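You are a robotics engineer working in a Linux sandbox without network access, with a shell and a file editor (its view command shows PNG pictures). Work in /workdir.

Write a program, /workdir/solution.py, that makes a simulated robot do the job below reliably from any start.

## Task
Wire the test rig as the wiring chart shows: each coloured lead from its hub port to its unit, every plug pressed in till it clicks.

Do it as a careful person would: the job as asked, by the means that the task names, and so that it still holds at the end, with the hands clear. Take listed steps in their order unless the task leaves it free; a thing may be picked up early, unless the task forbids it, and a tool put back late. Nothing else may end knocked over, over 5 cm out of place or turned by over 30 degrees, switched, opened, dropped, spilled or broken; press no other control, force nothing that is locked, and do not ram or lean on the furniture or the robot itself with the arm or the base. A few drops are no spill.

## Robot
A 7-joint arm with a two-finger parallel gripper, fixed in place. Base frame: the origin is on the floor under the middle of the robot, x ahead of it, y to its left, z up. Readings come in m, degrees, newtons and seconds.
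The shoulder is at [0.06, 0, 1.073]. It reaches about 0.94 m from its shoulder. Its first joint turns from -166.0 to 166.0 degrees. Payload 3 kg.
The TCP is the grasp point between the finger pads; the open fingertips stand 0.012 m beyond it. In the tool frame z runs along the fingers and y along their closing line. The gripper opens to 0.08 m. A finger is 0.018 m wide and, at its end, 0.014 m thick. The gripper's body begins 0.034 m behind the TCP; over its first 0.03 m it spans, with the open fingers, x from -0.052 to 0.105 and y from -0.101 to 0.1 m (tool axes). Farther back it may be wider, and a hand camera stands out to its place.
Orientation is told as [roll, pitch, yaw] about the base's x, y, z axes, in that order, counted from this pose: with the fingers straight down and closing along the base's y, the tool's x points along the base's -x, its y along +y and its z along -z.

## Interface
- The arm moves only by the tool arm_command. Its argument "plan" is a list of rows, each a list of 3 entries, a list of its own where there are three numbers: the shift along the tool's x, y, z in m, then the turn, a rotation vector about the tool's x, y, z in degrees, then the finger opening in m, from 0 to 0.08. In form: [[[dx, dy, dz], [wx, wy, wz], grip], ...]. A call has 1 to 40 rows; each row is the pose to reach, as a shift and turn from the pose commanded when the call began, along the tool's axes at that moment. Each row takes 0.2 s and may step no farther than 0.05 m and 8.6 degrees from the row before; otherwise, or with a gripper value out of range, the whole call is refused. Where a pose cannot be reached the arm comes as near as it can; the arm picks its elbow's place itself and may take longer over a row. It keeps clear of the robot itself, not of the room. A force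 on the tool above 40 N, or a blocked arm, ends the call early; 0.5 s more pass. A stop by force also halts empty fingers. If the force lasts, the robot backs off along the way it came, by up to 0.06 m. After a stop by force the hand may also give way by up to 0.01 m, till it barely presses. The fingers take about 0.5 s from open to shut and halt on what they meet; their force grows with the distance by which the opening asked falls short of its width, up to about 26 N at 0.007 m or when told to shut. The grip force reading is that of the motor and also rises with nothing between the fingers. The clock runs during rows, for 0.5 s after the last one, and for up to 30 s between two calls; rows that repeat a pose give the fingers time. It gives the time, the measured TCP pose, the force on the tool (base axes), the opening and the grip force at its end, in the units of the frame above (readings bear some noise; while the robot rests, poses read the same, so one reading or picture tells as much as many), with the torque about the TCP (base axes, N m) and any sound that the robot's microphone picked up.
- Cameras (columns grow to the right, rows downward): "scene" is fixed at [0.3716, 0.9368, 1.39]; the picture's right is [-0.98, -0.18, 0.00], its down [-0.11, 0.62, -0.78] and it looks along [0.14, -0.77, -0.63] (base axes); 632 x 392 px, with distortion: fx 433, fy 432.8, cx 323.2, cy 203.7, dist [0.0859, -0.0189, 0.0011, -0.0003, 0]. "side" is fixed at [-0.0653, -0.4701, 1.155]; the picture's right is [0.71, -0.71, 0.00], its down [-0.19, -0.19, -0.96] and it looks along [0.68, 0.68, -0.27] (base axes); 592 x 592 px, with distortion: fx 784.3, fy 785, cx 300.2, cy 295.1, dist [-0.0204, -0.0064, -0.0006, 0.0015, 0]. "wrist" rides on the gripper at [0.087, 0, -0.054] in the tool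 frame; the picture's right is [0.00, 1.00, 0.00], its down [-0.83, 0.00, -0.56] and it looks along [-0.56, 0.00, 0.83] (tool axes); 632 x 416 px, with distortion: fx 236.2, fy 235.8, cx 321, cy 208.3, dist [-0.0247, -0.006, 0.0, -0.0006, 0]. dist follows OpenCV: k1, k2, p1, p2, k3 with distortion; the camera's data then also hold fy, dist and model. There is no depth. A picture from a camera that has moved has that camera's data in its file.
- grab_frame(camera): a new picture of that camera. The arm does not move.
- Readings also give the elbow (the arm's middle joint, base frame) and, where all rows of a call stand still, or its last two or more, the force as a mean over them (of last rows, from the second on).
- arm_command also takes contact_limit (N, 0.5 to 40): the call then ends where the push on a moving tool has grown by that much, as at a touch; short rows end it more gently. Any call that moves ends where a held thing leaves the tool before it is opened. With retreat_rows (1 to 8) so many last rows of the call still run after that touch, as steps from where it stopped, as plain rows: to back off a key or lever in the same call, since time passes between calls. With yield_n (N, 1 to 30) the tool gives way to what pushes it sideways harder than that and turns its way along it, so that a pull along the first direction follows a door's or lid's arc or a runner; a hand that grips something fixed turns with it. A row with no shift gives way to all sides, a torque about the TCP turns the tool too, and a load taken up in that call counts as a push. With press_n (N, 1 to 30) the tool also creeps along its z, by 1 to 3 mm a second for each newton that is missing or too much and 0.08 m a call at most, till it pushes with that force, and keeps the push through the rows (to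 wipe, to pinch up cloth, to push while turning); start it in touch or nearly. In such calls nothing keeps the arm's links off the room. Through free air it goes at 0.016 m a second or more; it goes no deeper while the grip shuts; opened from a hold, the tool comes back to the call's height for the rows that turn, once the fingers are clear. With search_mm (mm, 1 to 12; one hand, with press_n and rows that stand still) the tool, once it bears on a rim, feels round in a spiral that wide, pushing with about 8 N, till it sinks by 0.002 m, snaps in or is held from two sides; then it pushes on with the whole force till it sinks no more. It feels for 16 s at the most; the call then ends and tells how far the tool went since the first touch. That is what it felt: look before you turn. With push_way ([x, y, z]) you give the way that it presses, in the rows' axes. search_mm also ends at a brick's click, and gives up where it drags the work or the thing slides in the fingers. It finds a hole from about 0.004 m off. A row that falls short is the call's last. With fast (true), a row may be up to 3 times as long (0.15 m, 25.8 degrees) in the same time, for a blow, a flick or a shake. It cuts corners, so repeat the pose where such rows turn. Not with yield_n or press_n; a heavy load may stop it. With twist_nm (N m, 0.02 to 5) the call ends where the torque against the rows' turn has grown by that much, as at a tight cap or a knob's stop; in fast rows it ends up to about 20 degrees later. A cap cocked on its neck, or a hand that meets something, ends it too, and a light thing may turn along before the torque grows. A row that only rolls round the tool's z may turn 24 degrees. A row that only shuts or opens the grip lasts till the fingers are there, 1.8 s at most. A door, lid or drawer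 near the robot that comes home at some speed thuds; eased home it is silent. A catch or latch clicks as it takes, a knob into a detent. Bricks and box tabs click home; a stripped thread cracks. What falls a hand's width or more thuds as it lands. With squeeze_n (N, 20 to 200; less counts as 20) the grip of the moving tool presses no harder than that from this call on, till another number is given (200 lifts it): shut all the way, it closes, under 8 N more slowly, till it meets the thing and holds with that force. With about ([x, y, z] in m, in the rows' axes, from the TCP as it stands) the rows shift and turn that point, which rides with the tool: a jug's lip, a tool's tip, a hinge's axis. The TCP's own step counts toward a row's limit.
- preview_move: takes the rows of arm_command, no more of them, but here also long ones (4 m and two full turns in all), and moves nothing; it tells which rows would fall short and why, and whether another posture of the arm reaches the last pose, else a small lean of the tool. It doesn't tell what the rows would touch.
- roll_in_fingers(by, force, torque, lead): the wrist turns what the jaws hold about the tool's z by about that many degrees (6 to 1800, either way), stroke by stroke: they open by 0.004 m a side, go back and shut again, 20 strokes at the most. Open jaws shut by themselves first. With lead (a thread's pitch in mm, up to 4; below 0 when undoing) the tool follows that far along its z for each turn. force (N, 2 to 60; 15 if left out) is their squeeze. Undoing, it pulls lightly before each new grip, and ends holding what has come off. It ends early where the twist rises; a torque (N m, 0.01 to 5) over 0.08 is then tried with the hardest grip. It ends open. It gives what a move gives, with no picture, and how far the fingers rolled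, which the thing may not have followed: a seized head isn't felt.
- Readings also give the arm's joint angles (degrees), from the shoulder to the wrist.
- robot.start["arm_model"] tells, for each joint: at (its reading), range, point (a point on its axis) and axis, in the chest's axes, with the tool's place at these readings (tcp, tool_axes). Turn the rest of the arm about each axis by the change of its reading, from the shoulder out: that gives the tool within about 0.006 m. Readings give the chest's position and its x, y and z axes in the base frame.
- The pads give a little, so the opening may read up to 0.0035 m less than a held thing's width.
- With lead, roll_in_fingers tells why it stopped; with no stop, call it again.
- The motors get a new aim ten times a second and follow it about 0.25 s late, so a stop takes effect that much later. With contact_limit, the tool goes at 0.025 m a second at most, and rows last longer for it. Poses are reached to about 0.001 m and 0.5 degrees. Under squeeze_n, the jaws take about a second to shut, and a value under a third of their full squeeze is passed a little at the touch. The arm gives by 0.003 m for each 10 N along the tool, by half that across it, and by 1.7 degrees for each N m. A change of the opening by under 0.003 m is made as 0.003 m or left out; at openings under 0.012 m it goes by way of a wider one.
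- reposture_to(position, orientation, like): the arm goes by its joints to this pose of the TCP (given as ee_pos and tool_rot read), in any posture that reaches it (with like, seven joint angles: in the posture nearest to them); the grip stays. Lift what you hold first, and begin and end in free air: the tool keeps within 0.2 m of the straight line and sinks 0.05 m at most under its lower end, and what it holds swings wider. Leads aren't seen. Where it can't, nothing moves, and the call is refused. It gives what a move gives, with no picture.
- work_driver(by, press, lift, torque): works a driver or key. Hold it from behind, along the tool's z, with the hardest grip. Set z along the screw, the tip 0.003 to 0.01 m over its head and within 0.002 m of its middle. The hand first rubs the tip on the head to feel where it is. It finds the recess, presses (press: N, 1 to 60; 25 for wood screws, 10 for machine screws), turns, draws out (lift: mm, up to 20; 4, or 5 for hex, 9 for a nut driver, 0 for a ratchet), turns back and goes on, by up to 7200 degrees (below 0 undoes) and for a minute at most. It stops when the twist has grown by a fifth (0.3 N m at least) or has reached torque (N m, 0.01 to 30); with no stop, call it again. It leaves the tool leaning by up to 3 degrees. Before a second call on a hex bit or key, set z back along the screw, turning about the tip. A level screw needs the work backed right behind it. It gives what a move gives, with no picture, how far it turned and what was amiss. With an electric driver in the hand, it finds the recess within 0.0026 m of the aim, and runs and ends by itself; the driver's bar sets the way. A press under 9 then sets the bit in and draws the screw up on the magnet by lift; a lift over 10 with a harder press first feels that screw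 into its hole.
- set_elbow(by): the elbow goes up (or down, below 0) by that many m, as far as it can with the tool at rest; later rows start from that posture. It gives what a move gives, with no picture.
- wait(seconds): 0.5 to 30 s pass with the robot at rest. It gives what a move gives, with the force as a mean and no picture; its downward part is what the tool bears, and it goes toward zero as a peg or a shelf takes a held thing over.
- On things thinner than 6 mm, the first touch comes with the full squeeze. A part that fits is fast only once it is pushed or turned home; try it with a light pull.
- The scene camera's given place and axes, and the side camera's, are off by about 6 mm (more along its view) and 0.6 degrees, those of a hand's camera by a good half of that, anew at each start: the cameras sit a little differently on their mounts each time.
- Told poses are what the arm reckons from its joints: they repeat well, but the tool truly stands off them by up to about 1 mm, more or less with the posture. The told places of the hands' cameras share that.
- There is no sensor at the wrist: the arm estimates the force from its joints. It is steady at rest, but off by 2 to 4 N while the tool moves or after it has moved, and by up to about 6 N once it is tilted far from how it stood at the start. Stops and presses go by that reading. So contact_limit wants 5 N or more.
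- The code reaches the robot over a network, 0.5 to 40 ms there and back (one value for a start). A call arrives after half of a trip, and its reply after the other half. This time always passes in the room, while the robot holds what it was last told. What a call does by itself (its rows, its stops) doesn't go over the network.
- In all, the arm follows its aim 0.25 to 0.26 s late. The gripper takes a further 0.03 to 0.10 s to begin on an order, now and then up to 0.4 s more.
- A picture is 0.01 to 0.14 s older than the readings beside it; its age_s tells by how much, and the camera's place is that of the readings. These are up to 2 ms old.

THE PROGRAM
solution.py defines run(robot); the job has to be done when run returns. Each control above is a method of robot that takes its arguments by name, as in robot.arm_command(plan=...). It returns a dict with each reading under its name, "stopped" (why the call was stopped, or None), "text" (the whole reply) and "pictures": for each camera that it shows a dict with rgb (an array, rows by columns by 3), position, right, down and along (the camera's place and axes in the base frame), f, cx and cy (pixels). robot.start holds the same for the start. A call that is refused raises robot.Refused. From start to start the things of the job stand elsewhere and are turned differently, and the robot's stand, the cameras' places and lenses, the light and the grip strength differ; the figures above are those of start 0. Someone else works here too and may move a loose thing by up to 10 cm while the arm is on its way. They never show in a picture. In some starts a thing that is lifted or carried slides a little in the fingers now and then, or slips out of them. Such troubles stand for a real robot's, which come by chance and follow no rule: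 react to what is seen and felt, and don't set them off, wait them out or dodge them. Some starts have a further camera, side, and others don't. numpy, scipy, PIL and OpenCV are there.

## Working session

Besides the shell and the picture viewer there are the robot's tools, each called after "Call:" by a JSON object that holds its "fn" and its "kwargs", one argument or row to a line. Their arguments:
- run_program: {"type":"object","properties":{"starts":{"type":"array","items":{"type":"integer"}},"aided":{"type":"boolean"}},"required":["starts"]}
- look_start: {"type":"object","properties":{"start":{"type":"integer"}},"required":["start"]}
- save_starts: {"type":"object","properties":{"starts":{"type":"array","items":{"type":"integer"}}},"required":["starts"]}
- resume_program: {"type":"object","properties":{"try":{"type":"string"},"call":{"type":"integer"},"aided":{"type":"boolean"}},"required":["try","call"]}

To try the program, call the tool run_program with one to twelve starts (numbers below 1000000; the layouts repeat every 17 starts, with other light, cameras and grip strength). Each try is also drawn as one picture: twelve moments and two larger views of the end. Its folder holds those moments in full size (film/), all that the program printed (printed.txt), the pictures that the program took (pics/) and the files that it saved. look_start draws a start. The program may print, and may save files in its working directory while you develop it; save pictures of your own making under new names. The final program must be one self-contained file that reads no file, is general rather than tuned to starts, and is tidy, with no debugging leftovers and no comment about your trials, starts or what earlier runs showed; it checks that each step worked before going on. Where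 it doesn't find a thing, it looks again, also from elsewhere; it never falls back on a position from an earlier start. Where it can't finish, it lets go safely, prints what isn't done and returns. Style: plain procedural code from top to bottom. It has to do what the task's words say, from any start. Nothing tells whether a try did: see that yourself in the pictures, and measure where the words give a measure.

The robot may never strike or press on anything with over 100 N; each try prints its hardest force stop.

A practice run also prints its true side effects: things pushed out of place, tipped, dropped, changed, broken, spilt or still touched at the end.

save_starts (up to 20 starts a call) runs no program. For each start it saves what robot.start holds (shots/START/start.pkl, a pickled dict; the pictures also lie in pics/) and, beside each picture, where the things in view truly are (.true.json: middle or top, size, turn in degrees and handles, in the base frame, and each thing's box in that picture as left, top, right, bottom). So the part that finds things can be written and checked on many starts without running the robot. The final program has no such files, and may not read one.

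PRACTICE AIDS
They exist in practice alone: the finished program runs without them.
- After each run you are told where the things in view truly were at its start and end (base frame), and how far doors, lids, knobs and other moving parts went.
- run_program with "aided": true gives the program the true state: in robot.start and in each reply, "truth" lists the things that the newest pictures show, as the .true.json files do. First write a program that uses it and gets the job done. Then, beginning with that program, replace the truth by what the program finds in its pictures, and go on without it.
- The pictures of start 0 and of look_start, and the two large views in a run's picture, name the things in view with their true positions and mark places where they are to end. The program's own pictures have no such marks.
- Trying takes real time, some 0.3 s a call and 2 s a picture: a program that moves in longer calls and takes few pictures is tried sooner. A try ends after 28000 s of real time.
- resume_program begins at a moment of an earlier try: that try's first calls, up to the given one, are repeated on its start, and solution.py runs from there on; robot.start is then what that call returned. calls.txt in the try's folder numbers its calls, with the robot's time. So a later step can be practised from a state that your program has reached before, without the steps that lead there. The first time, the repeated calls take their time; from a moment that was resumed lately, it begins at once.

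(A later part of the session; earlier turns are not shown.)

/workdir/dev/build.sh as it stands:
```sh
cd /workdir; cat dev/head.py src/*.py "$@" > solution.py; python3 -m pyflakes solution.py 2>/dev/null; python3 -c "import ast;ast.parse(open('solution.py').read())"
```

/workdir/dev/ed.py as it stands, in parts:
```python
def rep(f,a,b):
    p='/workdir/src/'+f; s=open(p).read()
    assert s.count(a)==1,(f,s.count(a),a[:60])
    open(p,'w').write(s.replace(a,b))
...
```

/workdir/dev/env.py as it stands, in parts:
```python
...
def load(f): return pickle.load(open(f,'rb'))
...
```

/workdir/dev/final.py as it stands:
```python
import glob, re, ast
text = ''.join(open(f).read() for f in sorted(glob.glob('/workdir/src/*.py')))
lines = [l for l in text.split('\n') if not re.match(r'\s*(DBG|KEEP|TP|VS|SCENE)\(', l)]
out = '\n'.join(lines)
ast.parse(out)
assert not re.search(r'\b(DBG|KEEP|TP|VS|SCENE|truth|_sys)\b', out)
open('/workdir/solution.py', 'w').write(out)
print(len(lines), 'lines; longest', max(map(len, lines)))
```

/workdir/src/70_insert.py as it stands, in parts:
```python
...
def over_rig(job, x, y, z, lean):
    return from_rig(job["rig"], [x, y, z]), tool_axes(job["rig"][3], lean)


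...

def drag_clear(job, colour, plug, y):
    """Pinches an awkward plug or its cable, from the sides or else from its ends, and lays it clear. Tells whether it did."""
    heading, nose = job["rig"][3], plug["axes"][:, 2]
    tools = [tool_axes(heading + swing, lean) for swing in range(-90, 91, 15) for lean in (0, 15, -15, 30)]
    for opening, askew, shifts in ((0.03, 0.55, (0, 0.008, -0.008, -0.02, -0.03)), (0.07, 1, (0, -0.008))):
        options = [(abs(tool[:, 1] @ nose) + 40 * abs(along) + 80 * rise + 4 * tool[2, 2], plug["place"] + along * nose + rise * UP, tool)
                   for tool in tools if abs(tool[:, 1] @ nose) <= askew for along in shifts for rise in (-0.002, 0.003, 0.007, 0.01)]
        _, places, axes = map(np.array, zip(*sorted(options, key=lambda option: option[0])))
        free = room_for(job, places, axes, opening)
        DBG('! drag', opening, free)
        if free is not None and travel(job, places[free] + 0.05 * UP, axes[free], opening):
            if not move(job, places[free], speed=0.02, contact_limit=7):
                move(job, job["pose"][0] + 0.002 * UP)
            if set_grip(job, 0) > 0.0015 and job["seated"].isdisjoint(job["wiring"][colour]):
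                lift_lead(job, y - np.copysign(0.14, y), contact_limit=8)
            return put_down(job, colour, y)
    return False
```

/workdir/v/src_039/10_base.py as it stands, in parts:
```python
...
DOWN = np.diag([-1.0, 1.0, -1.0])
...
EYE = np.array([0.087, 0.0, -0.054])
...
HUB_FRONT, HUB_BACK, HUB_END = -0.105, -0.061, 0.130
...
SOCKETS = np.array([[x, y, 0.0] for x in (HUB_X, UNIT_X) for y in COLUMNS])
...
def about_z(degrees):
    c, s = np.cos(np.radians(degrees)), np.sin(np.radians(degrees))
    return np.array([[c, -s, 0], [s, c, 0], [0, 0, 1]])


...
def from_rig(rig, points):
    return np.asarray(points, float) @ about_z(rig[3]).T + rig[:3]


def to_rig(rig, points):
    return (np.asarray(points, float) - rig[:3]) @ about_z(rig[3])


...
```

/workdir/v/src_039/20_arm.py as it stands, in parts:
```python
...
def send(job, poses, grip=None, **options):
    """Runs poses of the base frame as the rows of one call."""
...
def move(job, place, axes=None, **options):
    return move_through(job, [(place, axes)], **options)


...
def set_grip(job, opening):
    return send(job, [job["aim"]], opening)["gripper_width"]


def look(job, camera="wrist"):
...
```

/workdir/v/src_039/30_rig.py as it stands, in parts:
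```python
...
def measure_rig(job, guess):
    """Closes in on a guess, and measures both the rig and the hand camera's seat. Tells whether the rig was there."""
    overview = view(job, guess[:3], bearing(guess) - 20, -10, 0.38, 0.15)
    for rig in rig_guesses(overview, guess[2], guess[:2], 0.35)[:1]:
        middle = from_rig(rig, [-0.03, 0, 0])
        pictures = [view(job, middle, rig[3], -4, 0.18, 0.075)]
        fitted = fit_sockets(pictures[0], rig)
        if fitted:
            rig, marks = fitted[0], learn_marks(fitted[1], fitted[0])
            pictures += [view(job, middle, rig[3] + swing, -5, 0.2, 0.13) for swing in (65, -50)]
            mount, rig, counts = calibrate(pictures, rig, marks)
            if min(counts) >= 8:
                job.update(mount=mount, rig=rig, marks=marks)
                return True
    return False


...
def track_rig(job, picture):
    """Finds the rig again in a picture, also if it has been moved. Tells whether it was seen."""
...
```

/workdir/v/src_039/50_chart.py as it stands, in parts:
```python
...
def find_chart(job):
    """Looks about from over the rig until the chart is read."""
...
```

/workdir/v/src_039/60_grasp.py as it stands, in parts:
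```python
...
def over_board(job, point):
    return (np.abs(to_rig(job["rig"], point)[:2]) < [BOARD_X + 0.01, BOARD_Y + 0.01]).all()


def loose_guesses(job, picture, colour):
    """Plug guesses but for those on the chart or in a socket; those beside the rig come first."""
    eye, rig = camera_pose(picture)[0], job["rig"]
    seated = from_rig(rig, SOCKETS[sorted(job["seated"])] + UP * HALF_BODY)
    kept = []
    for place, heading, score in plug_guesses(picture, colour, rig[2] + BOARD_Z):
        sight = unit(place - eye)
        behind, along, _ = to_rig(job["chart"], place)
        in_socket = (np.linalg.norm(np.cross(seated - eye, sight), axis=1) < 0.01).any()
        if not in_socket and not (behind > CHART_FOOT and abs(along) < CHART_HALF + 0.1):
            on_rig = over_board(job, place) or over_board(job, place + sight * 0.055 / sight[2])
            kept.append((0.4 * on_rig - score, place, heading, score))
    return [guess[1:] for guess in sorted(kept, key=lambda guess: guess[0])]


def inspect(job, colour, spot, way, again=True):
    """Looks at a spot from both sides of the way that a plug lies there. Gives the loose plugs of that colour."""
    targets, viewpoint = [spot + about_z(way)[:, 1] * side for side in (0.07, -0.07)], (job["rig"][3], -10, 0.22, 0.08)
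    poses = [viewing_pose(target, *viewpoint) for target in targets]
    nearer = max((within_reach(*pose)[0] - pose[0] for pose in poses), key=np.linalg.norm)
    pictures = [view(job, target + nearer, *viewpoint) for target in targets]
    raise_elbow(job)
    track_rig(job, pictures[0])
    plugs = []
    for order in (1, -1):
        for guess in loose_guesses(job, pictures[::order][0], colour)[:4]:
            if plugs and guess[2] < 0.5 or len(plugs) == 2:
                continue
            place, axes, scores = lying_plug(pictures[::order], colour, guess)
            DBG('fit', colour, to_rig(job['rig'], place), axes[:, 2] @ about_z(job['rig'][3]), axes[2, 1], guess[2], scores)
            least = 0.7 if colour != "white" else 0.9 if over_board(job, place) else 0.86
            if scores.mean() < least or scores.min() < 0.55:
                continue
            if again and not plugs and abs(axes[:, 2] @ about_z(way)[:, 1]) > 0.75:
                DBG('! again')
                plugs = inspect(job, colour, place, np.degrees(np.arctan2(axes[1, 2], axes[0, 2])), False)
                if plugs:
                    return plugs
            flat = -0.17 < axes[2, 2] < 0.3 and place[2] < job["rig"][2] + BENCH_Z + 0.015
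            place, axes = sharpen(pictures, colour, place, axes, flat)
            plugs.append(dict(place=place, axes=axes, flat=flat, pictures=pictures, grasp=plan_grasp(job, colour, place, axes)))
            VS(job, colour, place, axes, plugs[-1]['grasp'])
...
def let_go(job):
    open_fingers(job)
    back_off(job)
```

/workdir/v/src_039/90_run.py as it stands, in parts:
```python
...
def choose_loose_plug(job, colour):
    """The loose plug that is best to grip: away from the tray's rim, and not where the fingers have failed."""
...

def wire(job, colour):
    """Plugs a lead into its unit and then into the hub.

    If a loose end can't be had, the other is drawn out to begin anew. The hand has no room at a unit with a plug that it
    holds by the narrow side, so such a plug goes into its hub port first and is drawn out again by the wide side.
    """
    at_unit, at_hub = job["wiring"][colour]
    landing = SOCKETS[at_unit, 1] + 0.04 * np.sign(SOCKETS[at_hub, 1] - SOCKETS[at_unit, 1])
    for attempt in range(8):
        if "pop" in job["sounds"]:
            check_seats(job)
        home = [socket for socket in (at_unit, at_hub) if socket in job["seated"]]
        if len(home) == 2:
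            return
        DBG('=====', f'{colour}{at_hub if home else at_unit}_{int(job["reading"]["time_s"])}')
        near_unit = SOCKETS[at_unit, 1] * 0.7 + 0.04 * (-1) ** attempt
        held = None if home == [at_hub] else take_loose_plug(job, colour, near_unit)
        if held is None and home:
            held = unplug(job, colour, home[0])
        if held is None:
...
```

View /workdir/v/a.png

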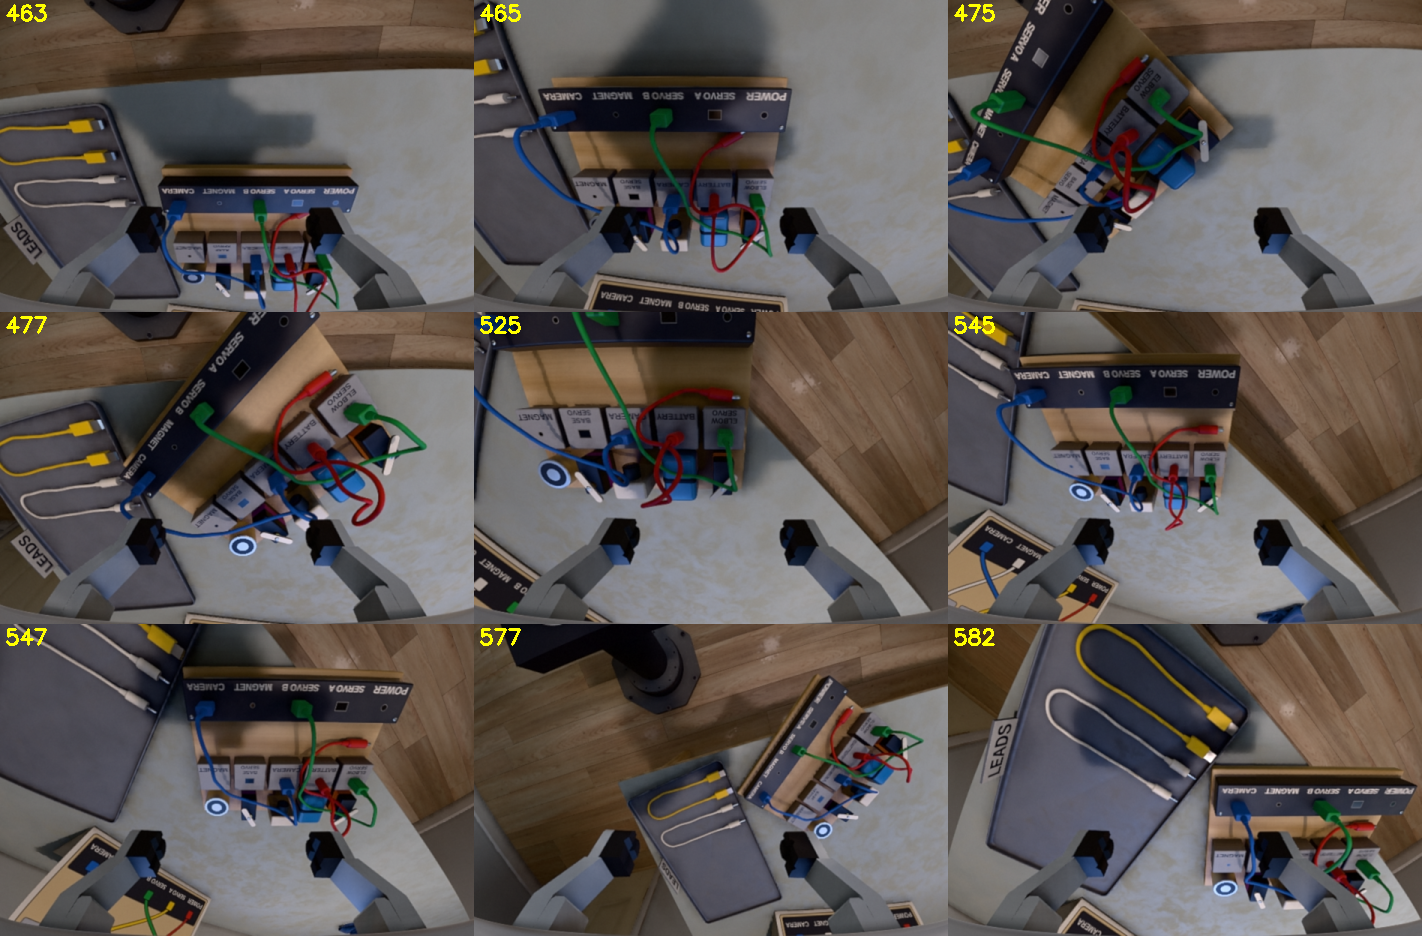

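```bash
cd /workdir && cp solution.py v/final_040.py && cat dev/resume.sh dev/env.py && cat > solution.py <<'EOF'
def run(robot):
    print({k: robot.start[k] for k in ("ee_pos", "tool_rot", "contact_force", "gripper_width", "grasp_force")})
    robot.grab_frame(camera="wrist")
    robot.grab_frame(camera="scene")
EOF
```

```text
# usage: resume.sh run section "colours" : builds a solution that continues from that section's start; prints the call number
sh dev/build.sh
python3 - "$@" <<'P'
import sys,pickle,re
exec(open('/workdir/dev/env.py').read())
run_,sec,cols=sys.argv[1:4]
f=sections('/workdir/runs/'+run_)[sec][0]
t=0
for l in open(f'/workdir/runs/{run_}/log.txt'):
    if l.startswith('   . '): t=float(l.split()[1])
    if l.startswith('===== '+sec): break
print('call',[l.strip() for l in open(f'/workdir/runs/{run_}/calls.txt') if abs(float(l.split()[1])-t)<0.06][:1])
open('/workdir/solution.py','a').write(f'''
def find_rig(job):
    old=_pk.load(open("{f}","rb"))["job"]
    job.update({{k:v for k,v in old.items() if k not in ("aim","pose","followed","grip")}})
    return True
def find_chart(job): return True
def lead_order(w): return "{cols}".split()
''')
P
import glob,pickle,time,json,sys,os
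import numpy as np
np.set_printoptions(precision=4, suppress=True, linewidth=160)
def DBG(*a): print(*a)
def KEEP(*a): pass
for _f in sorted(glob.glob('/workdir/src/*.py')): exec(compile(open(_f).read(),_f,'exec'))
def load(f): return pickle.load(open(f,'rb'))
def tile(ims,cols):
    H=max(i.shape[0] for i in ims);W=max(i.shape[1] for i in ims);rows=(len(ims)+cols-1)//cols
    M=np.zeros((rows*H,cols*W,3),np.uint8)
    for k,i in enumerate(ims): M[k//cols*H:k//cols*H+i.shape[0],k%cols*W:k%cols*W+i.shape[1]]=i if i.ndim==3 else i[...,None]
    return M
def show(ims,cols,name='a'): cv2.imwrite(f'/workdir/v/{name}.png',tile(ims,cols)[:,:,::-1])
def sections(run):
    out={}; cur=None
    for l in open(run+'/log.txt'):
        w=l.split()
        if w and w[0]=='=====': cur=w[1]; out.setdefault(cur,[])
        elif w and w[0]=='pic' and cur: out[cur].append(f'{run}/{w[1]}.pkl')
    return out
def crop(pic,point,half=40,scale=3,im=None):
    u,v=project(pic,point); im=pic['rgb'] if im is None else im
    M=np.array([[scale,0,(half-u)*scale],[0,scale,(half-v)*scale]],float)
    return cv2.warpAffine(im,M,(int(2*half*scale),)*2,flags=cv2.INTER_CUBIC),M
UNITS=dict(red=6,yellow=8,green=5,white=9,blue=7); HUBS=dict(red=0,yellow=1,green=2,white=3,blue=4)
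def draw_plug(pic,col,p,A,half=40,scale=3):
    im,M=crop(pic,p,half,scale)
    pts=outline(col,((camera_pose(pic)[0]-p)@A)[None])[0][0]
    n=np.array(PLUGS[col]['nose']); nz=box_corners((-n[0]/2,-n[1]/2,HALF_BODY+n[2]),(n[0]/2,n[1]/2,HALF_BODY+n[2]))
    for P,c in ((pts,(255,0,255)),(nz,(0,255,255))):
        for q in project(pic,P@A.T+p): cv2.circle(im,tuple(np.round((M@np.r_[q,1])*4).astype(int)),4,c,-1,cv2.LINE_AA,2)
    return im
def versus(col,p,A,truth):
    c=p+A[:,2]*(PLUGS[col]['nose'][2]-RELIEF)/2
    t=min([t for t in truth if t['name']==col+' plug'],key=lambda t:np.linalg.norm(t['centre']-c))
    return (c-t['centre'])*1000, np.degrees(np.arccos(abs(A[2,2])))-t['tilt'], (np.degrees(np.arctan2(A[1,1],A[0,1]))-t['yaw']+90)%180-90
```

Call:
{"fn": "resume_program", "kwargs": {
  "try": "041_start755422",
  "call": 421
}}

```text
start 755422: the program ran to its end; ended at 593 s after 2 calls; force stops 0; side effects: rig red lead b is still touched; rig red lead is still touched; picture: runs/042_start755422/film.png
truly, at the start (base frame, m): red lead middle [0.753, 0.127, 0.757]; red plug middle [0.774, 0.228, 0.76], turned -179.0 degrees; red plug middle [0.73, 0.227, 0.76], turned -179.0 degrees; yellow lead middle [0.507, 0.123, 0.757]; yellow plug middle [0.528, 0.225, 0.76], turned -179.0 degrees; yellow plug middle [0.484, 0.224, 0.76], turned -179.0 degrees; green lead middle [0.835, 0.129, 0.757]; green plug middle [0.855, 0.231, 0.76], turned -179.0 degrees; green plug middle [0.811, 0.23, 0.76], turned -179.0 degrees; white lead middle [0.589, 0.124, 0.757]; white plug middle [0.609, 0.227, 0.76], turned -179.0 degrees; white plug middle [0.566, 0.226, 0.76], turned -179.0 degrees; blue lead middle [0.671, 0.126, 0.757]; blue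 plug middle [0.692, 0.226, 0.759], turned -179.0 degrees; blue plug middle [0.648, 0.225, 0.759], turned -179.0 degrees
truly, at the end (base frame, m): red lead middle [0.706, 0.494, 0.824]; red plug middle [0.631, 0.511, 0.774], turned -142.0 degrees; red plug middle [0.704, 0.486, 0.806], turned -94.0 degrees; yellow lead middle [0.506, 0.123, 0.757]; yellow plug middle [0.527, 0.225, 0.76], turned -180.0 degrees; yellow plug middle [0.483, 0.224, 0.76], turned -180.0 degrees; green lead middle [0.699, 0.487, 0.829]; green plug middle [0.595, 0.441, 0.805], turned 86.0 degrees; green plug middle [0.707, 0.538, 0.805], turned -94.0 degrees; white lead middle [0.588, 0.124, 0.757]; white plug middle [0.609, 0.227, 0.76], turned -180.0 degrees; white plug middle [0.565, 0.226, 0.76], turned -180.0 degrees; blue lead middle [0.684, 0.38, 0.833]; blue plug middle [0.588, 0.337, 0.807], turned 87.0 degrees; blue plug middle [0.7, 0.434, 0.807], turned -93.0 degrees; test rig middle [0.672, 0.436, 0.785], turned -94.0 degrees
{'ee_pos': [0.7007, 0.4854, 0.8415], 'tool_rot': [-0.1, -14.8, 11.1], 'contact_force': [0.2, -0.9, 0.6], 'gripper_width': 0.0027, 'grasp_force': 43.1}
```

```bash
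cd /workdir && cp v/final_040.py solution.py && ls runs/042_start755422/pics && python3 -c "
import cv2,glob,numpy as np
a=cv2.imread(sorted(glob.glob('runs/042_start755422/pics/*wrist.png'))[-1]); b=cv2.imread(sorted(glob.glob('runs/042_start755422/pics/*scene.png'))[-1])
b=cv2.resize(b[180:388,220:460],None,fx=2,fy=2,interpolation=cv2.INTER_CUBIC)
cv2.imwrite('v/a.png',np.hstack([a,b]))"
```

```text
470_wrist.json
470_wrist.png
471_scene.json
471_scene.png
```

View /workdir/v/a.png

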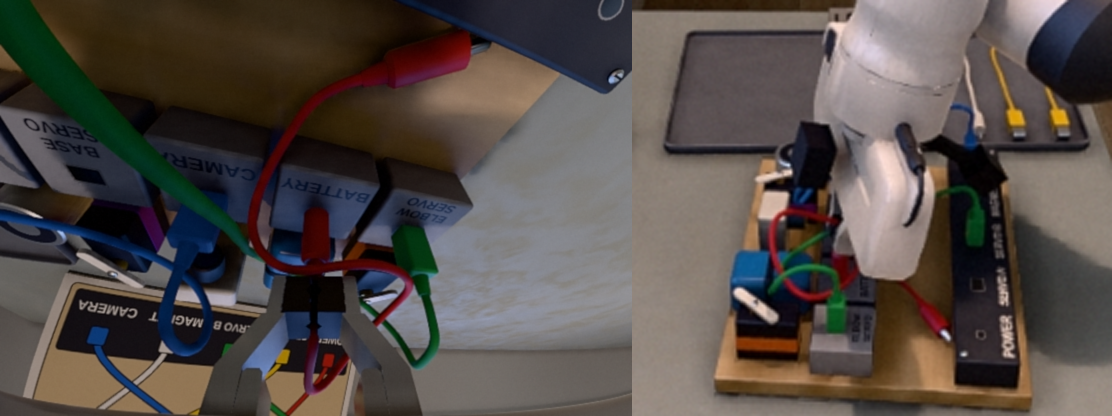

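```bash
cd /workdir && cat > dev/replay.py <<'EOF'
exec(open('/workdir/dev/env.py').read())
def VS(*a): pass
def TP(*a): pass
RUN='/workdir/runs/041_start755422'
J0=json.load(open('/workdir/start0/pics/000_wrist.json'))
CAM=DOWN.T@np.array([J0['right'],J0['down'],J0['along']]).T
def pic(n,job,run=RUN):
    p={k:(np.array(v) if isinstance(v,list) else v) for k,v in json.load(open(f'{run}/pics/{n:03d}_wrist.json')).items()}
    p['rgb']=cv2.imread(f'{run}/pics/{n:03d}_wrist.png')[:,:,::-1].copy()
    A=np.array([p['right'],p['down'],p['along']]).T@CAM.T
    p.update(mount=job['mount'],tool=(p['position']-A@EYE,A),opening=0.08,n=n)
    return p
NUMS=sorted(int(os.path.basename(f).split('_')[0]) for f in glob.glob(RUN+'/pics/*_wrist.json'))
Q=[]
def view(job,*a):
    n=Q.pop(0); print('  view',n); return pic(n,job)
def raise_elbow(job): pass
if os.path.exists('/workdir/v/job755.pkl'): job=load('/workdir/v/job755.pkl')
else:
    job=dict(grip=0.08,sounds=set(),mount=np.zeros(6),rig=np.array([0.672,0.436,0.794,-4]),seated=set(),taken_from=[],failed_at=[],left_at={})
    Q[:]=NUMS[1:]
    print(measure_rig(job,job['rig']),find_chart(job))
    job.update(seated={4,7,2,5,6},taken_from=[np.array([0.648,0.225,0.759]),np.array([0.811,0.23,0.76]),np.array([0.73,0.227,0.76])],left_at=dict(blue=-0.04,green=0.064,red=0.092))
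    pickle.dump(job,open('/workdir/v/job755.pkl','wb'))
EOF
cat > /tmp/r1.py <<'EOF'
exec(open('/workdir/dev/replay.py').read())
_D=DBG
def DBG(*a):
    if a[0]!='track': _D(*[np.round(x,3) if not isinstance(x,str) else x for x in a])
Q[:]=[n for n in NUMS if n>=406]
for k in range(2):
    p=choose_loose_plug(job,'red')
    print('CHOSEN',p and (to_rig(job['rig'],p['place']),p['grasp'] and p['grasp'][0]))
    if p: job['failed_at'].append(p['place'])
EOF
python3 /tmp/r1.py 2>&1 | cut -c1-130 | tr '\n' '|' | sed 's/|  view/ v/g' | tr '|' '\n'
```

```text
  view 3 v 5
sockets 4.038155 10 [0.0811 0.052  0.0311 0.0429 0.1298 0.1737 0.1173 0.4048 0.1055 0.1262] [ 0.6668  0.4333  0.7964 -4.5035] v 8 v 10
calibrate [30, 26, 28] [4, 4, 4] [ 0.0019  0.0013  0.0067 -0.0083  0.0084 -0.0081  0.673   0.436   0.7918 -3.8935] rms 0.614812113 v 13
chart (np.float32(5.411751), array([  1.0038,   0.422 ,   0.7918, -17.2268])) 0.444196 0.04420999
True True v 406 v 408
fit red [-0.047  0.064 -0.009] [-0.659  0.429  0.618] -0.255 0.69 [0.61  0.478]
fit red [ 0.076  0.029 -0.034] [-0.967  0.119  0.224] 0.115 0.679 [0.494 0.452]
fit red [-0.041  0.063 -0.015] [-0.527  0.849  0.043] -0.063 0.691 [0.434 0.378]
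fit red [-0.026  0.053 -0.032] [ 0.68  -0.445 -0.583] -0.153 0.577 [0.476 0.604]
fit red [ 0.109  0.038 -0.113] [ 0.731 -0.335  0.595] -0.049 0.479 [0.675 0.128] v 410 v 412 v 414
fit red [-0.042  0.06  -0.01 ] [-0.598  0.729  0.333] 0.091 0.682 [0.405 0.5  ]
fit red [-0.014  0.03  -0.009] [-0.854  0.206 -0.477] -0.404 0.547 [0.51  0.525]
fit red [-0.021  0.037 -0.012] [ 0.641 -0.721  0.263] -0.112 0.531 [0.47  0.405]
fit red [-0.049  0.068 -0.006] [-0.549  0.668  0.502] 0.34 0.745 [0.68  0.374]
fit red [0.021 0.03  0.018] [0.705 0.191 0.682] -0.155 0.593 [0.612 0.45 ]
fit red [ 0.328  0.133 -0.147] [ 0.88   0.104 -0.463] 0.435 0.579 [0.583 0.553]
fit red [0.039 0.087 0.005] [ 0.047 -0.653 -0.756] -0.029 0.547 [0.487 0.276] v 417 v 419
fit red [-0.048  0.069 -0.011] [-0.538  0.794  0.282] 0.303 0.763 [0.761 0.12 ]
fit red [ 0.316  0.117 -0.112] [ 0.872 -0.481 -0.09 ] -0.835 0.609 [0.735 0.   ]
fit red [-0.027  0.032  0.002] [ 0.13  -0.501  0.856] -0.47 0.513 [0.407 0.443]
fit red [ 0.068  0.084 -0.046] [ 0.173  0.644 -0.745] -0.461 0.476 [0.499 0.115]
fit red [-0.009  0.036 -0.02 ] [ 0.939 -0.302 -0.164] 0.171 0.575 [0.371 0.448]
fit red [ 0.081  0.046 -0.042] [-0.567 -0.122  0.815] -0.034 0.277 [0.421 0.563] v 421 v 423 v 425
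fit red [-0.038  0.057 -0.012] [-0.61   0.766  0.2  ] 0.104 0.683 [0.43  0.472]
fit red [-0.014  0.03  -0.01 ] [-0.834  0.206 -0.512] -0.098 0.555 [0.53  0.522]
fit red [-0.047  0.064 -0.006] [-0.598  0.557  0.576] -0.095 0.725 [0.615 0.426]
fit red [0.039 0.03  0.011] [ 0.839  0.118 -0.532] -0.088 0.575 [0.496 0.644]
fit red [ 0.306  0.125 -0.132] [ 0.927  0.039 -0.374] 0.739 0.557 [0.561 0.581]
fit red [0.025 0.089 0.023] [-0.781 -0.558  0.278] 0.019 0.541 [0.409 0.508] v 427 v 429
fit red [-0.045  0.072 -0.019] [-0.46   0.888 -0.001] -0.226 0.799 [0.633 0.624]
fit red [-0.018  0.031 -0.001] [-0.965  0.253 -0.075] 0.224 0.524 [0.5   0.502]
fit red [-0.018  0.031 -0.002] [-0.964  0.254 -0.077] -0.595 0.524 [0.502 0.506]
fit red [-0.045  0.072 -0.019] [-0.454  0.891 -0.011] 0.226 0.729 [0.659 0.664]
fit red [ 0.095  0.017 -0.052] [ 0.915  0.402 -0.041] 0.363 0.572 [0.622 0.016]
fit red [ 0.203  0.107 -0.058] [ 0.567 -0.536  0.625] 0.479 0.57 [0.539 0.   ]
fit red [0.029 0.08  0.019] [-0.586 -0.552  0.593] -0.347 0.546 [0.387 0.581] v 431 v 434 v 436
fit red [-0.044  0.067 -0.016] [-0.533  0.843  0.07 ] -0.101 0.693 [0.369 0.561]
fit red [-0.002  0.025 -0.002] [ 0.72  -0.439  0.537] 0.514 0.547 [0.512 0.511]
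fit red [-0.003  0.025 -0.002] [ 0.724 -0.439  0.532] -0.306 0.251 [0.524 0.521]
fit red [-0.048  0.069 -0.006] [-0.552  0.615  0.563] 0.685 0.73 [0.656 0.393]
fit red [0.024 0.03  0.016] [0.791 0.197 0.579] -0.638 0.605 [0.626 0.539]
fit red [ 0.317  0.124 -0.142] [-0.882  0.321  0.345] 0.877 0.563 [0.564 0.624]
fit red [ 0.086  0.091 -0.05 ] [-0.049 -0.857 -0.513] -0.31 0.555 [0.505 0.035] v 438 v 440
fit red [-0.047  0.07  -0.015] [-0.44   0.894 -0.085] 0.189 0.835 [0.784 0.536]
fit red [0.026 0.051 0.01 ] [-0.267 -0.137  0.954] 0.005 0.581 [0.5   0.506]
fit red [ 0.007  0.027 -0.006] [ 0.953 -0.223  0.204] -0.196 0.573 [0.487 0.507]
fit red [ 0.005  0.028 -0.01 ] [-0.325  0.217 -0.921] -0.346 0.504 [0.467 0.528]
fit red [-0.047  0.07  -0.015] [-0.441  0.894 -0.081] 0.473 0.732 [0.559 0.803]
fit red [ 0.084  0.018 -0.034] [0.924 0.382 0.01 ] -0.261 0.66 [0.619 0.031]
fit red [0.027 0.051 0.007] [ 0.811 -0.155  0.565] -0.187 0.595 [0.197 0.21 ]
fit red [ 0.071  0.097 -0.02 ] [-0.815 -0.574  0.083] -0.166 0.583 [0.5   0.456] v 442 v 444 v 446
fit red [-0.037  0.057 -0.013] [-0.597  0.785  0.167] -0.118 0.675 [0.425 0.48 ]
fit red [-0.013  0.029 -0.01 ] [-0.838  0.193 -0.51 ] 0.535 0.596 [0.527 0.53 ]
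fit red [ 0.007  0.03  -0.016] [ 0.953 -0.131 -0.272] 0.087 0.417 [0.536 0.51 ]
fit red [-0.048  0.065 -0.006] [-0.599  0.579  0.553] -0.166 0.763 [0.679 0.391]
fit red [ 0.302  0.136 -0.135] [ 0.816  0.153 -0.557] 0.605 0.581 [0.602 0.663]
fit red [0.016 0.074 0.035] [-0.479 -0.723  0.498] 0.166 0.575 [0.417 0.522]
fit red [0.02  0.03  0.018] [0.664 0.21  0.717] 0.194 0.562 [0.6   0.407] v 448 v 450
fit red [-0.047  0.07  -0.016] [-0.438  0.893 -0.105] -0.259 0.843 [0.809 0.612]
! again v 453 v 455
fit red [-0.046  0.071 -0.016] [-0.477  0.878  0.038] 0.262 0.697 [0.358 0.665]
fit red [0.027 0.052 0.014] [-0.015  0.011 -1.   ] 0.012 0.668 [0.672 0.835]
fit red [-0.013  0.029 -0.009] [-0.76   0.188 -0.622] 0.043 0.579 [0.522 0.516]
CHOSEN (array([0.0261, 0.0517, 0.0143]), None) v 457 v 459
fit red [-0.046  0.062 -0.009] [-0.656  0.416  0.629] -0.153 0.709 [0.614 0.5  ]
fit red [0.026 0.052 0.01 ] [-0.508  0.027  0.861] -0.309 0.676 [0.634 0.786]
CHOSEN (array([0.0278, 0.0516, 0.012 ]), None)
```

```bash
cd /workdir && cat > /tmp/e.py <<'EOF'
exec(open('/workdir/dev/ed.py').read())
rep('60_grasp.py','''    """Looks at a spot from both sides of the way that a plug lies there. Gives the loose plugs of that colour."""
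    targets, viewpoint = [spot + about_z(way)[:, 1] * side for side in (0.07, -0.07)], (job["rig"][3], -10, 0.22, 0.08)
''','''    """Looks at a spot from both sides of the way that a plug lies there. Gives the loose plugs of that colour."""
    behind_hub = over_board(job, spot) and to_rig(job["rig"], spot)[0] > HUB_BACK
    viewpoint = (job["rig"][3], -10, 0.22, 0.0 if behind_hub else 0.08)
    targets = [spot + about_z(job["rig"][3] if behind_hub else way)[:, 1] * side for side in (0.07, -0.07)]
''')
rep('60_grasp.py','''            if scores.mean() < least or scores.min() < 0.55:
                continue
            if again and not plugs and abs''','''            if scores.mean() < least or scores.min() < 0.55 or by_seated_plug(job, place):
                continue
            if again and not behind_hub and not plugs and abs''')
rep('60_grasp.py','''def loose_guesses(job''','''def by_seated_plug(job, point):
    return any(np.linalg.norm((to_rig(job["rig"], point) - SOCKETS[socket])[:2]) < 0.015 for socket in job["seated"])


def loose_guesses(job''')
rep('60_grasp.py','''    """Looks at a spot from both sides of the way that a plug lies there. Gives the loose plugs of that colour."""
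''','''    """Looks at a spot from both sides of the way that a plug lies there. Gives the loose plugs of that colour.

    Behind the hub it looks along the gap instead, whose walls would hide the plug.
    """
''')
open('/workdir/src/30_rig.py','a').write('''

def rig_shift(job, before):
    """How far the socket that has moved most is from where it was at an earlier pose of the rig."""
    return np.linalg.norm(from_rig(job["rig"], SOCKETS) - from_rig(before, SOCKETS), axis=1).max()
''')
rep('70_insert.py','''def drag_clear(job''','''def draw_off_rig(job, y):
    """Draws what the fingers pinch up and off the rig in short steps, as long as the rig stays put. Tells whether it came free."""
    rig, (start, axes) = job["rig"], job["aim"]
    top, (end, end_axes) = np.r_[start[:2], rig[2] + 0.09], over_rig(job, -0.14, y, 0.09, 10)
    steps = [(place, axes) for place in np.linspace(start, top, 5)[1:]] + [(place, end_axes) for place in np.linspace(top, end, 8)]
    for pose in steps:
        before = job["aim"]
        if not (move(job, *pose, contact_limit=6) and track_rig(job, look(job))) or rig_shift(job, rig) > 0.005:
            DBG('! caught', job['followed'], rig_shift(job, rig))
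            move(job, *before, speed=0.03)
            return False
    return True


def drag_clear(job''')
rep('70_insert.py','''            if set_grip(job, 0) > 0.0015 and job["seated"].isdisjoint(job["wiring"][colour]):
''','''            if set_grip(job, 0) < 0.0015 or over_board(job, places[free]) and not draw_off_rig(job, y):
                let_go(job)
                return False
            if job["seated"].isdisjoint(job["wiring"][colour]):
''')
rep('90_run.py','''def wire(job, colour):''','''def rig_astray(job):
    """Whether the rig has moved so far that there may be no bench before it to lay a plug on."""
    return rig_shift(job, job["rig_as_found"]) > 0.12


def wire(job, colour):''')
rep('90_run.py','''    for attempt in range(8):
        if "pop"''','''    for attempt in range(8):
        if rig_astray(job):
            return
        if "pop"''')
rep('30_rig.py','job.update(mount=mount, rig=rig, marks=marks)','job.update(mount=mount, rig=rig, rig_as_found=rig, marks=marks)')
rep('90_run.py','''                wire(job, colour)
            check_seats(job)
''','''                wire(job, colour)
            if rig_astray(job):
                print("Stopped: the rig is too far out of place.")
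                break
            check_seats(job)
''')
EOF
python3 /tmp/e.py && cat > dev/res755.py <<'EOF'

def find_rig(job):
    old=_pk.load(open("/workdir/v/job755.pkl","rb"))
    job.update({k:v for k,v in old.items() if k not in ("aim","pose","followed","grip")})
    job['rig_as_found']=job['rig']
    return True
def find_chart(job): return True
def lead_order(w): return ["red"]
def check_seats(job): DBG('check_seats',job['sounds']); job['sounds'].clear()
EOF
cat > dev/res755b.py <<'EOF'
def wire(job,colour):
    if job.get('did'): return
    job['did']=1; job['grip']=0
    DBG('RESULT',draw_off_rig(job,0.076)); let_go(job)
EOF
sh dev/build.sh dev/res755.py dev/res755b.py; python3 dev/flakes.py | grep -v "undefined set() unused set()"
```

```text
unused {'SCENE'}
find_chart undefined set() unused {'job'} shadows set()
lead_order undefined set() unused {'w'} shadows set()
wire undefined set() unused {'colour'} shadows set()
```

Call:
{"fn": "resume_program", "kwargs": {
  "try": "041_start755422",
  "call": 421,
  "aided": true
}}

```text
start 755422: the program ran to its end; ended at 602 s after 10 calls; force stops 0; side effects: none; picture: runs/043_start755422/film.png
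truly, at the start (base frame, m): red lead middle [0.753, 0.127, 0.757]; red plug middle [0.774, 0.228, 0.76], turned -179.0 degrees; red plug middle [0.73, 0.227, 0.76], turned -179.0 degrees; yellow lead middle [0.507, 0.123, 0.757]; yellow plug middle [0.528, 0.225, 0.76], turned -179.0 degrees; yellow plug middle [0.484, 0.224, 0.76], turned -179.0 degrees; green lead middle [0.835, 0.129, 0.757]; green plug middle [0.855, 0.231, 0.76], turned -179.0 degrees; green plug middle [0.811, 0.23, 0.76], turned -179.0 degrees; white lead middle [0.589, 0.124, 0.757]; white plug middle [0.609, 0.227, 0.76], turned -179.0 degrees; white plug middle [0.566, 0.226, 0.76], turned -179.0 degrees; blue lead middle [0.671, 0.126, 0.757]; blue plug middle [0.692, 0.226, 0.759], turned -179.0 degrees; blue plug middle [0.648, 0.225, 0.759], turned -179.0 degrees
truly, at the end (base frame, m): red lead middle [0.707, 0.493, 0.823]; red plug middle [0.631, 0.511, 0.773], turned -152.0 degrees; red plug middle [0.704, 0.486, 0.806], turned -93.0 degrees; yellow lead middle [0.506, 0.123, 0.757]; yellow plug middle [0.527, 0.225, 0.76], turned -180.0 degrees; yellow plug middle [0.483, 0.224, 0.76], turned -180.0 degrees; green lead middle [0.699, 0.487, 0.829]; green plug middle [0.595, 0.441, 0.805], turned 86.0 degrees; green plug middle [0.707, 0.538, 0.805], turned -94.0 degrees; white lead middle [0.588, 0.124, 0.757]; white plug middle [0.609, 0.227, 0.76], turned -180.0 degrees; white plug middle [0.565, 0.226, 0.76], turned -180.0 degrees; blue lead middle [0.684, 0.38, 0.833]; blue plug middle [0.588, 0.337, 0.807], turned 87.0 degrees; blue plug middle [0.7, 0.434, 0.807], turned -93.0 degrees; test rig middle [0.672, 0.436, 0.785], turned -94.0 degrees
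The red lead is not wired.
The yellow lead is not wired.
The white lead is not wired.
```

```bash
cd /workdir && grep -v "^   pic" runs/043_start755422/log.txt | cut -c1-150 | head -12; sh dev/build.sh dev/res755.py; tail -5 solution.py
```

```text
   . 593.0 [0.7007 0.4854 0.0475] [-0.1, -14.8, 11.1] F [ 0.2 -0.6  0.6] w 0.0027 43.1 q [39, 57, -2, 68, -7, 42, 32] 
{'blue': (7, 4), 'green': (5, 2), 'red': (6, 0), 'yellow': (8, 1), 'white': (9, 3)} [ 0.673   0.436   0.7918 -3.8935] [  1.0038   0.422    0.7918 -17.
   . 594.1 [0.0243 0.0507 0.0503] [-0.1, -14.8, 11.1] F [ 0.2  0.6 -2.8] w 0.0027 43.1 q [39, 56, -2, 68, -7, 42, 32] 
NOT FOLLOWED stopped in row 1: the force on the tool changed by as much as was asked; the commanded pose now lies on the row's line, as far along as t
! caught False 0.0
   . 594.8 [0.0244 0.0518 0.0499] [-0.2, -14.8, 11.1] F [ 0.9  1.5 -2.5] w 0.0027 43.1 q [39, 57, -2, 68, -7, 42, 32] 
RESULT False
   . 595.7 [0.0245 0.052  0.0506] [-0.2, -14.8, 11.1] F [ 1.   2.1 -1.3] w 0.0238 0.0 q [39, 57, -2, 67, -7, 42, 32] 
   . 597.5 [0.0067 0.047  0.1304] [-0.1, -14.9, 11.1] F [ 0.  -0.1 -1.7] w 0.0238 0.1 q [40, 46, -2, 75, -7, 45, 32] 
check_seats set()
check_seats set()
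check_seats set()
    job['rig_as_found']=job['rig']
    return True
def find_chart(job): return True
def lead_order(w): return ["red"]
def check_seats(job): DBG('check_seats',job['sounds']); job['sounds'].clear()
```

Call:
{"fn": "resume_program", "kwargs": {
  "try": "041_start755422",
  "call": 360,
  "aided": true
}}

```text
start 755422: the program ran to its end; ended at 639 s after 119 calls; force stops 0; side effects: none; picture: runs/044_start755422/film.png
truly, at the start (base frame, m): red lead middle [0.753, 0.127, 0.757]; red plug middle [0.774, 0.228, 0.76], turned -179.0 degrees; red plug middle [0.73, 0.227, 0.76], turned -179.0 degrees; yellow lead middle [0.507, 0.123, 0.757]; yellow plug middle [0.528, 0.225, 0.76], turned -179.0 degrees; yellow plug middle [0.484, 0.224, 0.76], turned -179.0 degrees; green lead middle [0.835, 0.129, 0.757]; green plug middle [0.855, 0.231, 0.76], turned -179.0 degrees; green plug middle [0.811, 0.23, 0.76], turned -179.0 degrees; white lead middle [0.589, 0.124, 0.757]; white plug middle [0.609, 0.227, 0.76], turned -179.0 degrees; white plug middle [0.566, 0.226, 0.76], turned -179.0 degrees; blue lead middle [0.671, 0.126, 0.757]; blue plug middle [0.692, 0.226, 0.759], turned -179.0 degrees; blue plug middle [0.648, 0.225, 0.759], turned -179.0 degrees
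truly, at the end (base frame, m): red lead middle [0.669, 0.537, 0.847]; red plug middle [0.599, 0.544, 0.807], turned -94.0 degrees; red plug middle [0.703, 0.486, 0.806], turned -93.0 degrees; yellow lead middle [0.506, 0.123, 0.757]; yellow plug middle [0.527, 0.225, 0.76], turned -180.0 degrees; yellow plug middle [0.483, 0.224, 0.76], turned -180.0 degrees; green lead middle [0.698, 0.482, 0.822]; green plug middle [0.594, 0.441, 0.805], turned 86.0 degrees; green plug middle [0.706, 0.538, 0.805], turned -94.0 degrees; white lead middle [0.588, 0.124, 0.757]; white plug middle [0.609, 0.227, 0.76], turned -180.0 degrees; white plug middle [0.565, 0.226, 0.76], turned -180.0 degrees; blue lead middle [0.683, 0.38, 0.833]; blue plug middle [0.588, 0.337, 0.807], turned 87.0 degrees; blue plug middle [0.699, 0.434, 0.807], turned -93.0 degrees; test rig middle [0.672, 0.436, 0.785], turned -94.0 degrees
The yellow lead is not wired.
The white lead is not wired.
```

```bash
cd /workdir && python3 dev/final.py; grep -v -E "^   pic|^   \. |^lean|^   true|^check" runs/044_start755422/log.txt | awk '!/^fit/ || ($NF+0>0.7 && NR>0)' | cut -c1-140 | head -60
```

```text
1500 lines; longest 143
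{'blue': (7, 4), 'green': (5, 2), 'red': (6, 0), 'yellow': (8, 1), 'white': (9, 3)} [ 0.673   0.436   0.7918 -3.8935] [  1.0038   0.422    0
===== red0_487
track 16 [-0.8996 -0.0567  0.0298]
fit red [0.0283 0.0513 0.0119] [ 0.0594  0.0299 -0.9978] -0.003 0.6557 [0.7895 0.8472]
track 22 [ 0.2253 -0.1904 -0.0105]
track 25 [ 0.5364  0.4175 -0.0248]
track 24 [-0.0268 -0.1598  0.0074]
fit red [-0.0472  0.0713 -0.0179] [-0.5292  0.8481  0.0267] -0.1114 0.7868 [0.8085 0.7115]
plug red [-0.047   0.0724 -0.0196] [-0.52  0.86 -0.02] roll -0.28 cost None err [-0.1  0.4 -1.8] 2 -15
track 19 [-0.6795  0.1242  0.0179]
fit red [0.029  0.0511 0.0112] [ 0.111   0.0135 -0.9937] 0.091 0.6739 [0.8225 0.7663]
track 23 [-0.3093 -0.5178  0.0137]
track 25 [ 0.8655  0.3618 -0.0414]
track 25 [-0.3653 -0.2683  0.0196]
plug red [-0.0466  0.0716 -0.0185] [-0.49  0.87 -0.05] roll -0.13 cost None err [-0.3 -0.7 -0.7] 0 -17
! drag 0.03 None
! drag 0.07 370
track 10 [0.1809 0.5808 0.0951]
track 19 [ 0.1595 -0.193  -0.0223]
track 20 [-0.1456  0.1898  0.0215]
track 26 [-0.5217 -0.2163 -0.0082]
track 24 [1.027  0.3658 0.0109]
track 24 [-0.0458 -0.2053 -0.0273]
track 23 [-0.5254  0.2514  0.0171]
track 22 [ 0.2723 -0.3561  0.013 ]
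track 20 [-0.0073  0.1152 -0.0383]
track 16 [0.0917 0.0959 0.0371]
track 16 [-0.3897 -0.3555 -0.0182]
track 16 [ 0.069  -0.0667  0.0346]
track 19 [-0.6173 -0.144  -0.0929]
fit red [-0.1482  0.0769 -0.0352] [-0.8794  0.4394 -0.1833] -0.0385 0.7795 [0.7518 0.8736]
plug red [-0.1483  0.0768 -0.0349] [-0.88  0.44 -0.18] roll -0.33 cost 1.5 err [ 0.1 -0.6 -1.1] -1 -3
fit red [0.0275 0.0515 0.0121] [ 0.1589  0.0084 -0.9873] -0.0029 0.7025 [0.8951 0.8972]
last look [0.6673] [ 0.099  -0.2592  0.0718] tool z [-0.2925  0.1702 -0.941 ] y [0.4377 0.8987 0.0265]
plug red [-0.1485  0.0769 -0.0349] [-0.89  0.43 -0.16] roll -0.45 cost 3.7 err [-0.1 -0.5 -1.1] 0 -2
held {'colour': 'red', 'side': 1, 'pivot': array([-0.003 ,  0.    ,  0.0093]), 'angle': np.float64(64.59747974251762), 'length': np.float64(
track 25 [1.0168 0.0167 0.0204]
stance 0 28
track 13 [0.1877 1.0848 0.1328]
felt -3.114
track 15 [ 0.1989 -0.6278 -0.0238]
felt 0.2
ENTERED 0 0
[15, 15]
```

```bash
cd /workdir && cat > dev/inject.py <<'EOF'

_st={}
def _drop(job,stage):
    if 'plan' not in _st:
        r=np.random.default_rng(int(abs(job['mount'][0])*1e9))
        _st['plan']={int(k):str(r.choice(['carry','wipe','wipe','feel','feel','push'])) for k in r.choice(10,3,replace=False)}
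        DBG('! plan',_st['plan'])
    if job['reading']['time_s']>1700: raise SystemExit('too long')
    if _st['plan'].get(len(job['seated']))==stage:
        del _st['plan'][len(job['seated'])]
        DBG('! INJECT',stage)
        send(job,[job['aim']]*4,0.035); set_grip(job,0)
_insert,_light,_feel,_push,_wire=insert,move_in_light_grip,feel_length,push_in,choose_loose_plug
def insert(job,*a): _drop(job,'carry'); return _insert(job,*a)
def move_in_light_grip(job,*a): _drop(job,'wipe'); return _light(job,*a)
def feel_length(job,*a): _drop(job,'feel'); return _feel(job,*a)
def push_in(job,*a): _drop(job,'push'); return _push(job,*a)
def choose_loose_plug(job,*a):
    if job['reading']['time_s']>1700: return None
    p=_wire(job,*a); DBG('! unseen') if p is None else 0; return p
EOF
sed -i "/raise SystemExit/d" dev/inject.py; cp -r src v/src_044; sh dev/build.sh dev/inject.py; cat dev/odd.sh
```

```text
# only the attempts that were not plain
python3 dev/sm.py $(cd runs; ls -d $1*) | sed -E 's/ !doubts \{\} end [0-9.]+//; s/!elbow //g' | grep -vE '^ *[0-9]+ [a-z0-9_]+ +(nograsp |TRK! )*look[0-9.]+ (NF@[0-9]+ )*r\S+ c\S+ (side. a[0-9]+ \|\S+ (w[0-7] )?f\S+ in\(\S+\) (R )?<snap[0-9]+>( R)?|sideNone a[0-9]+( NF@[0-9]+)?)$' | cut -c1-220
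```

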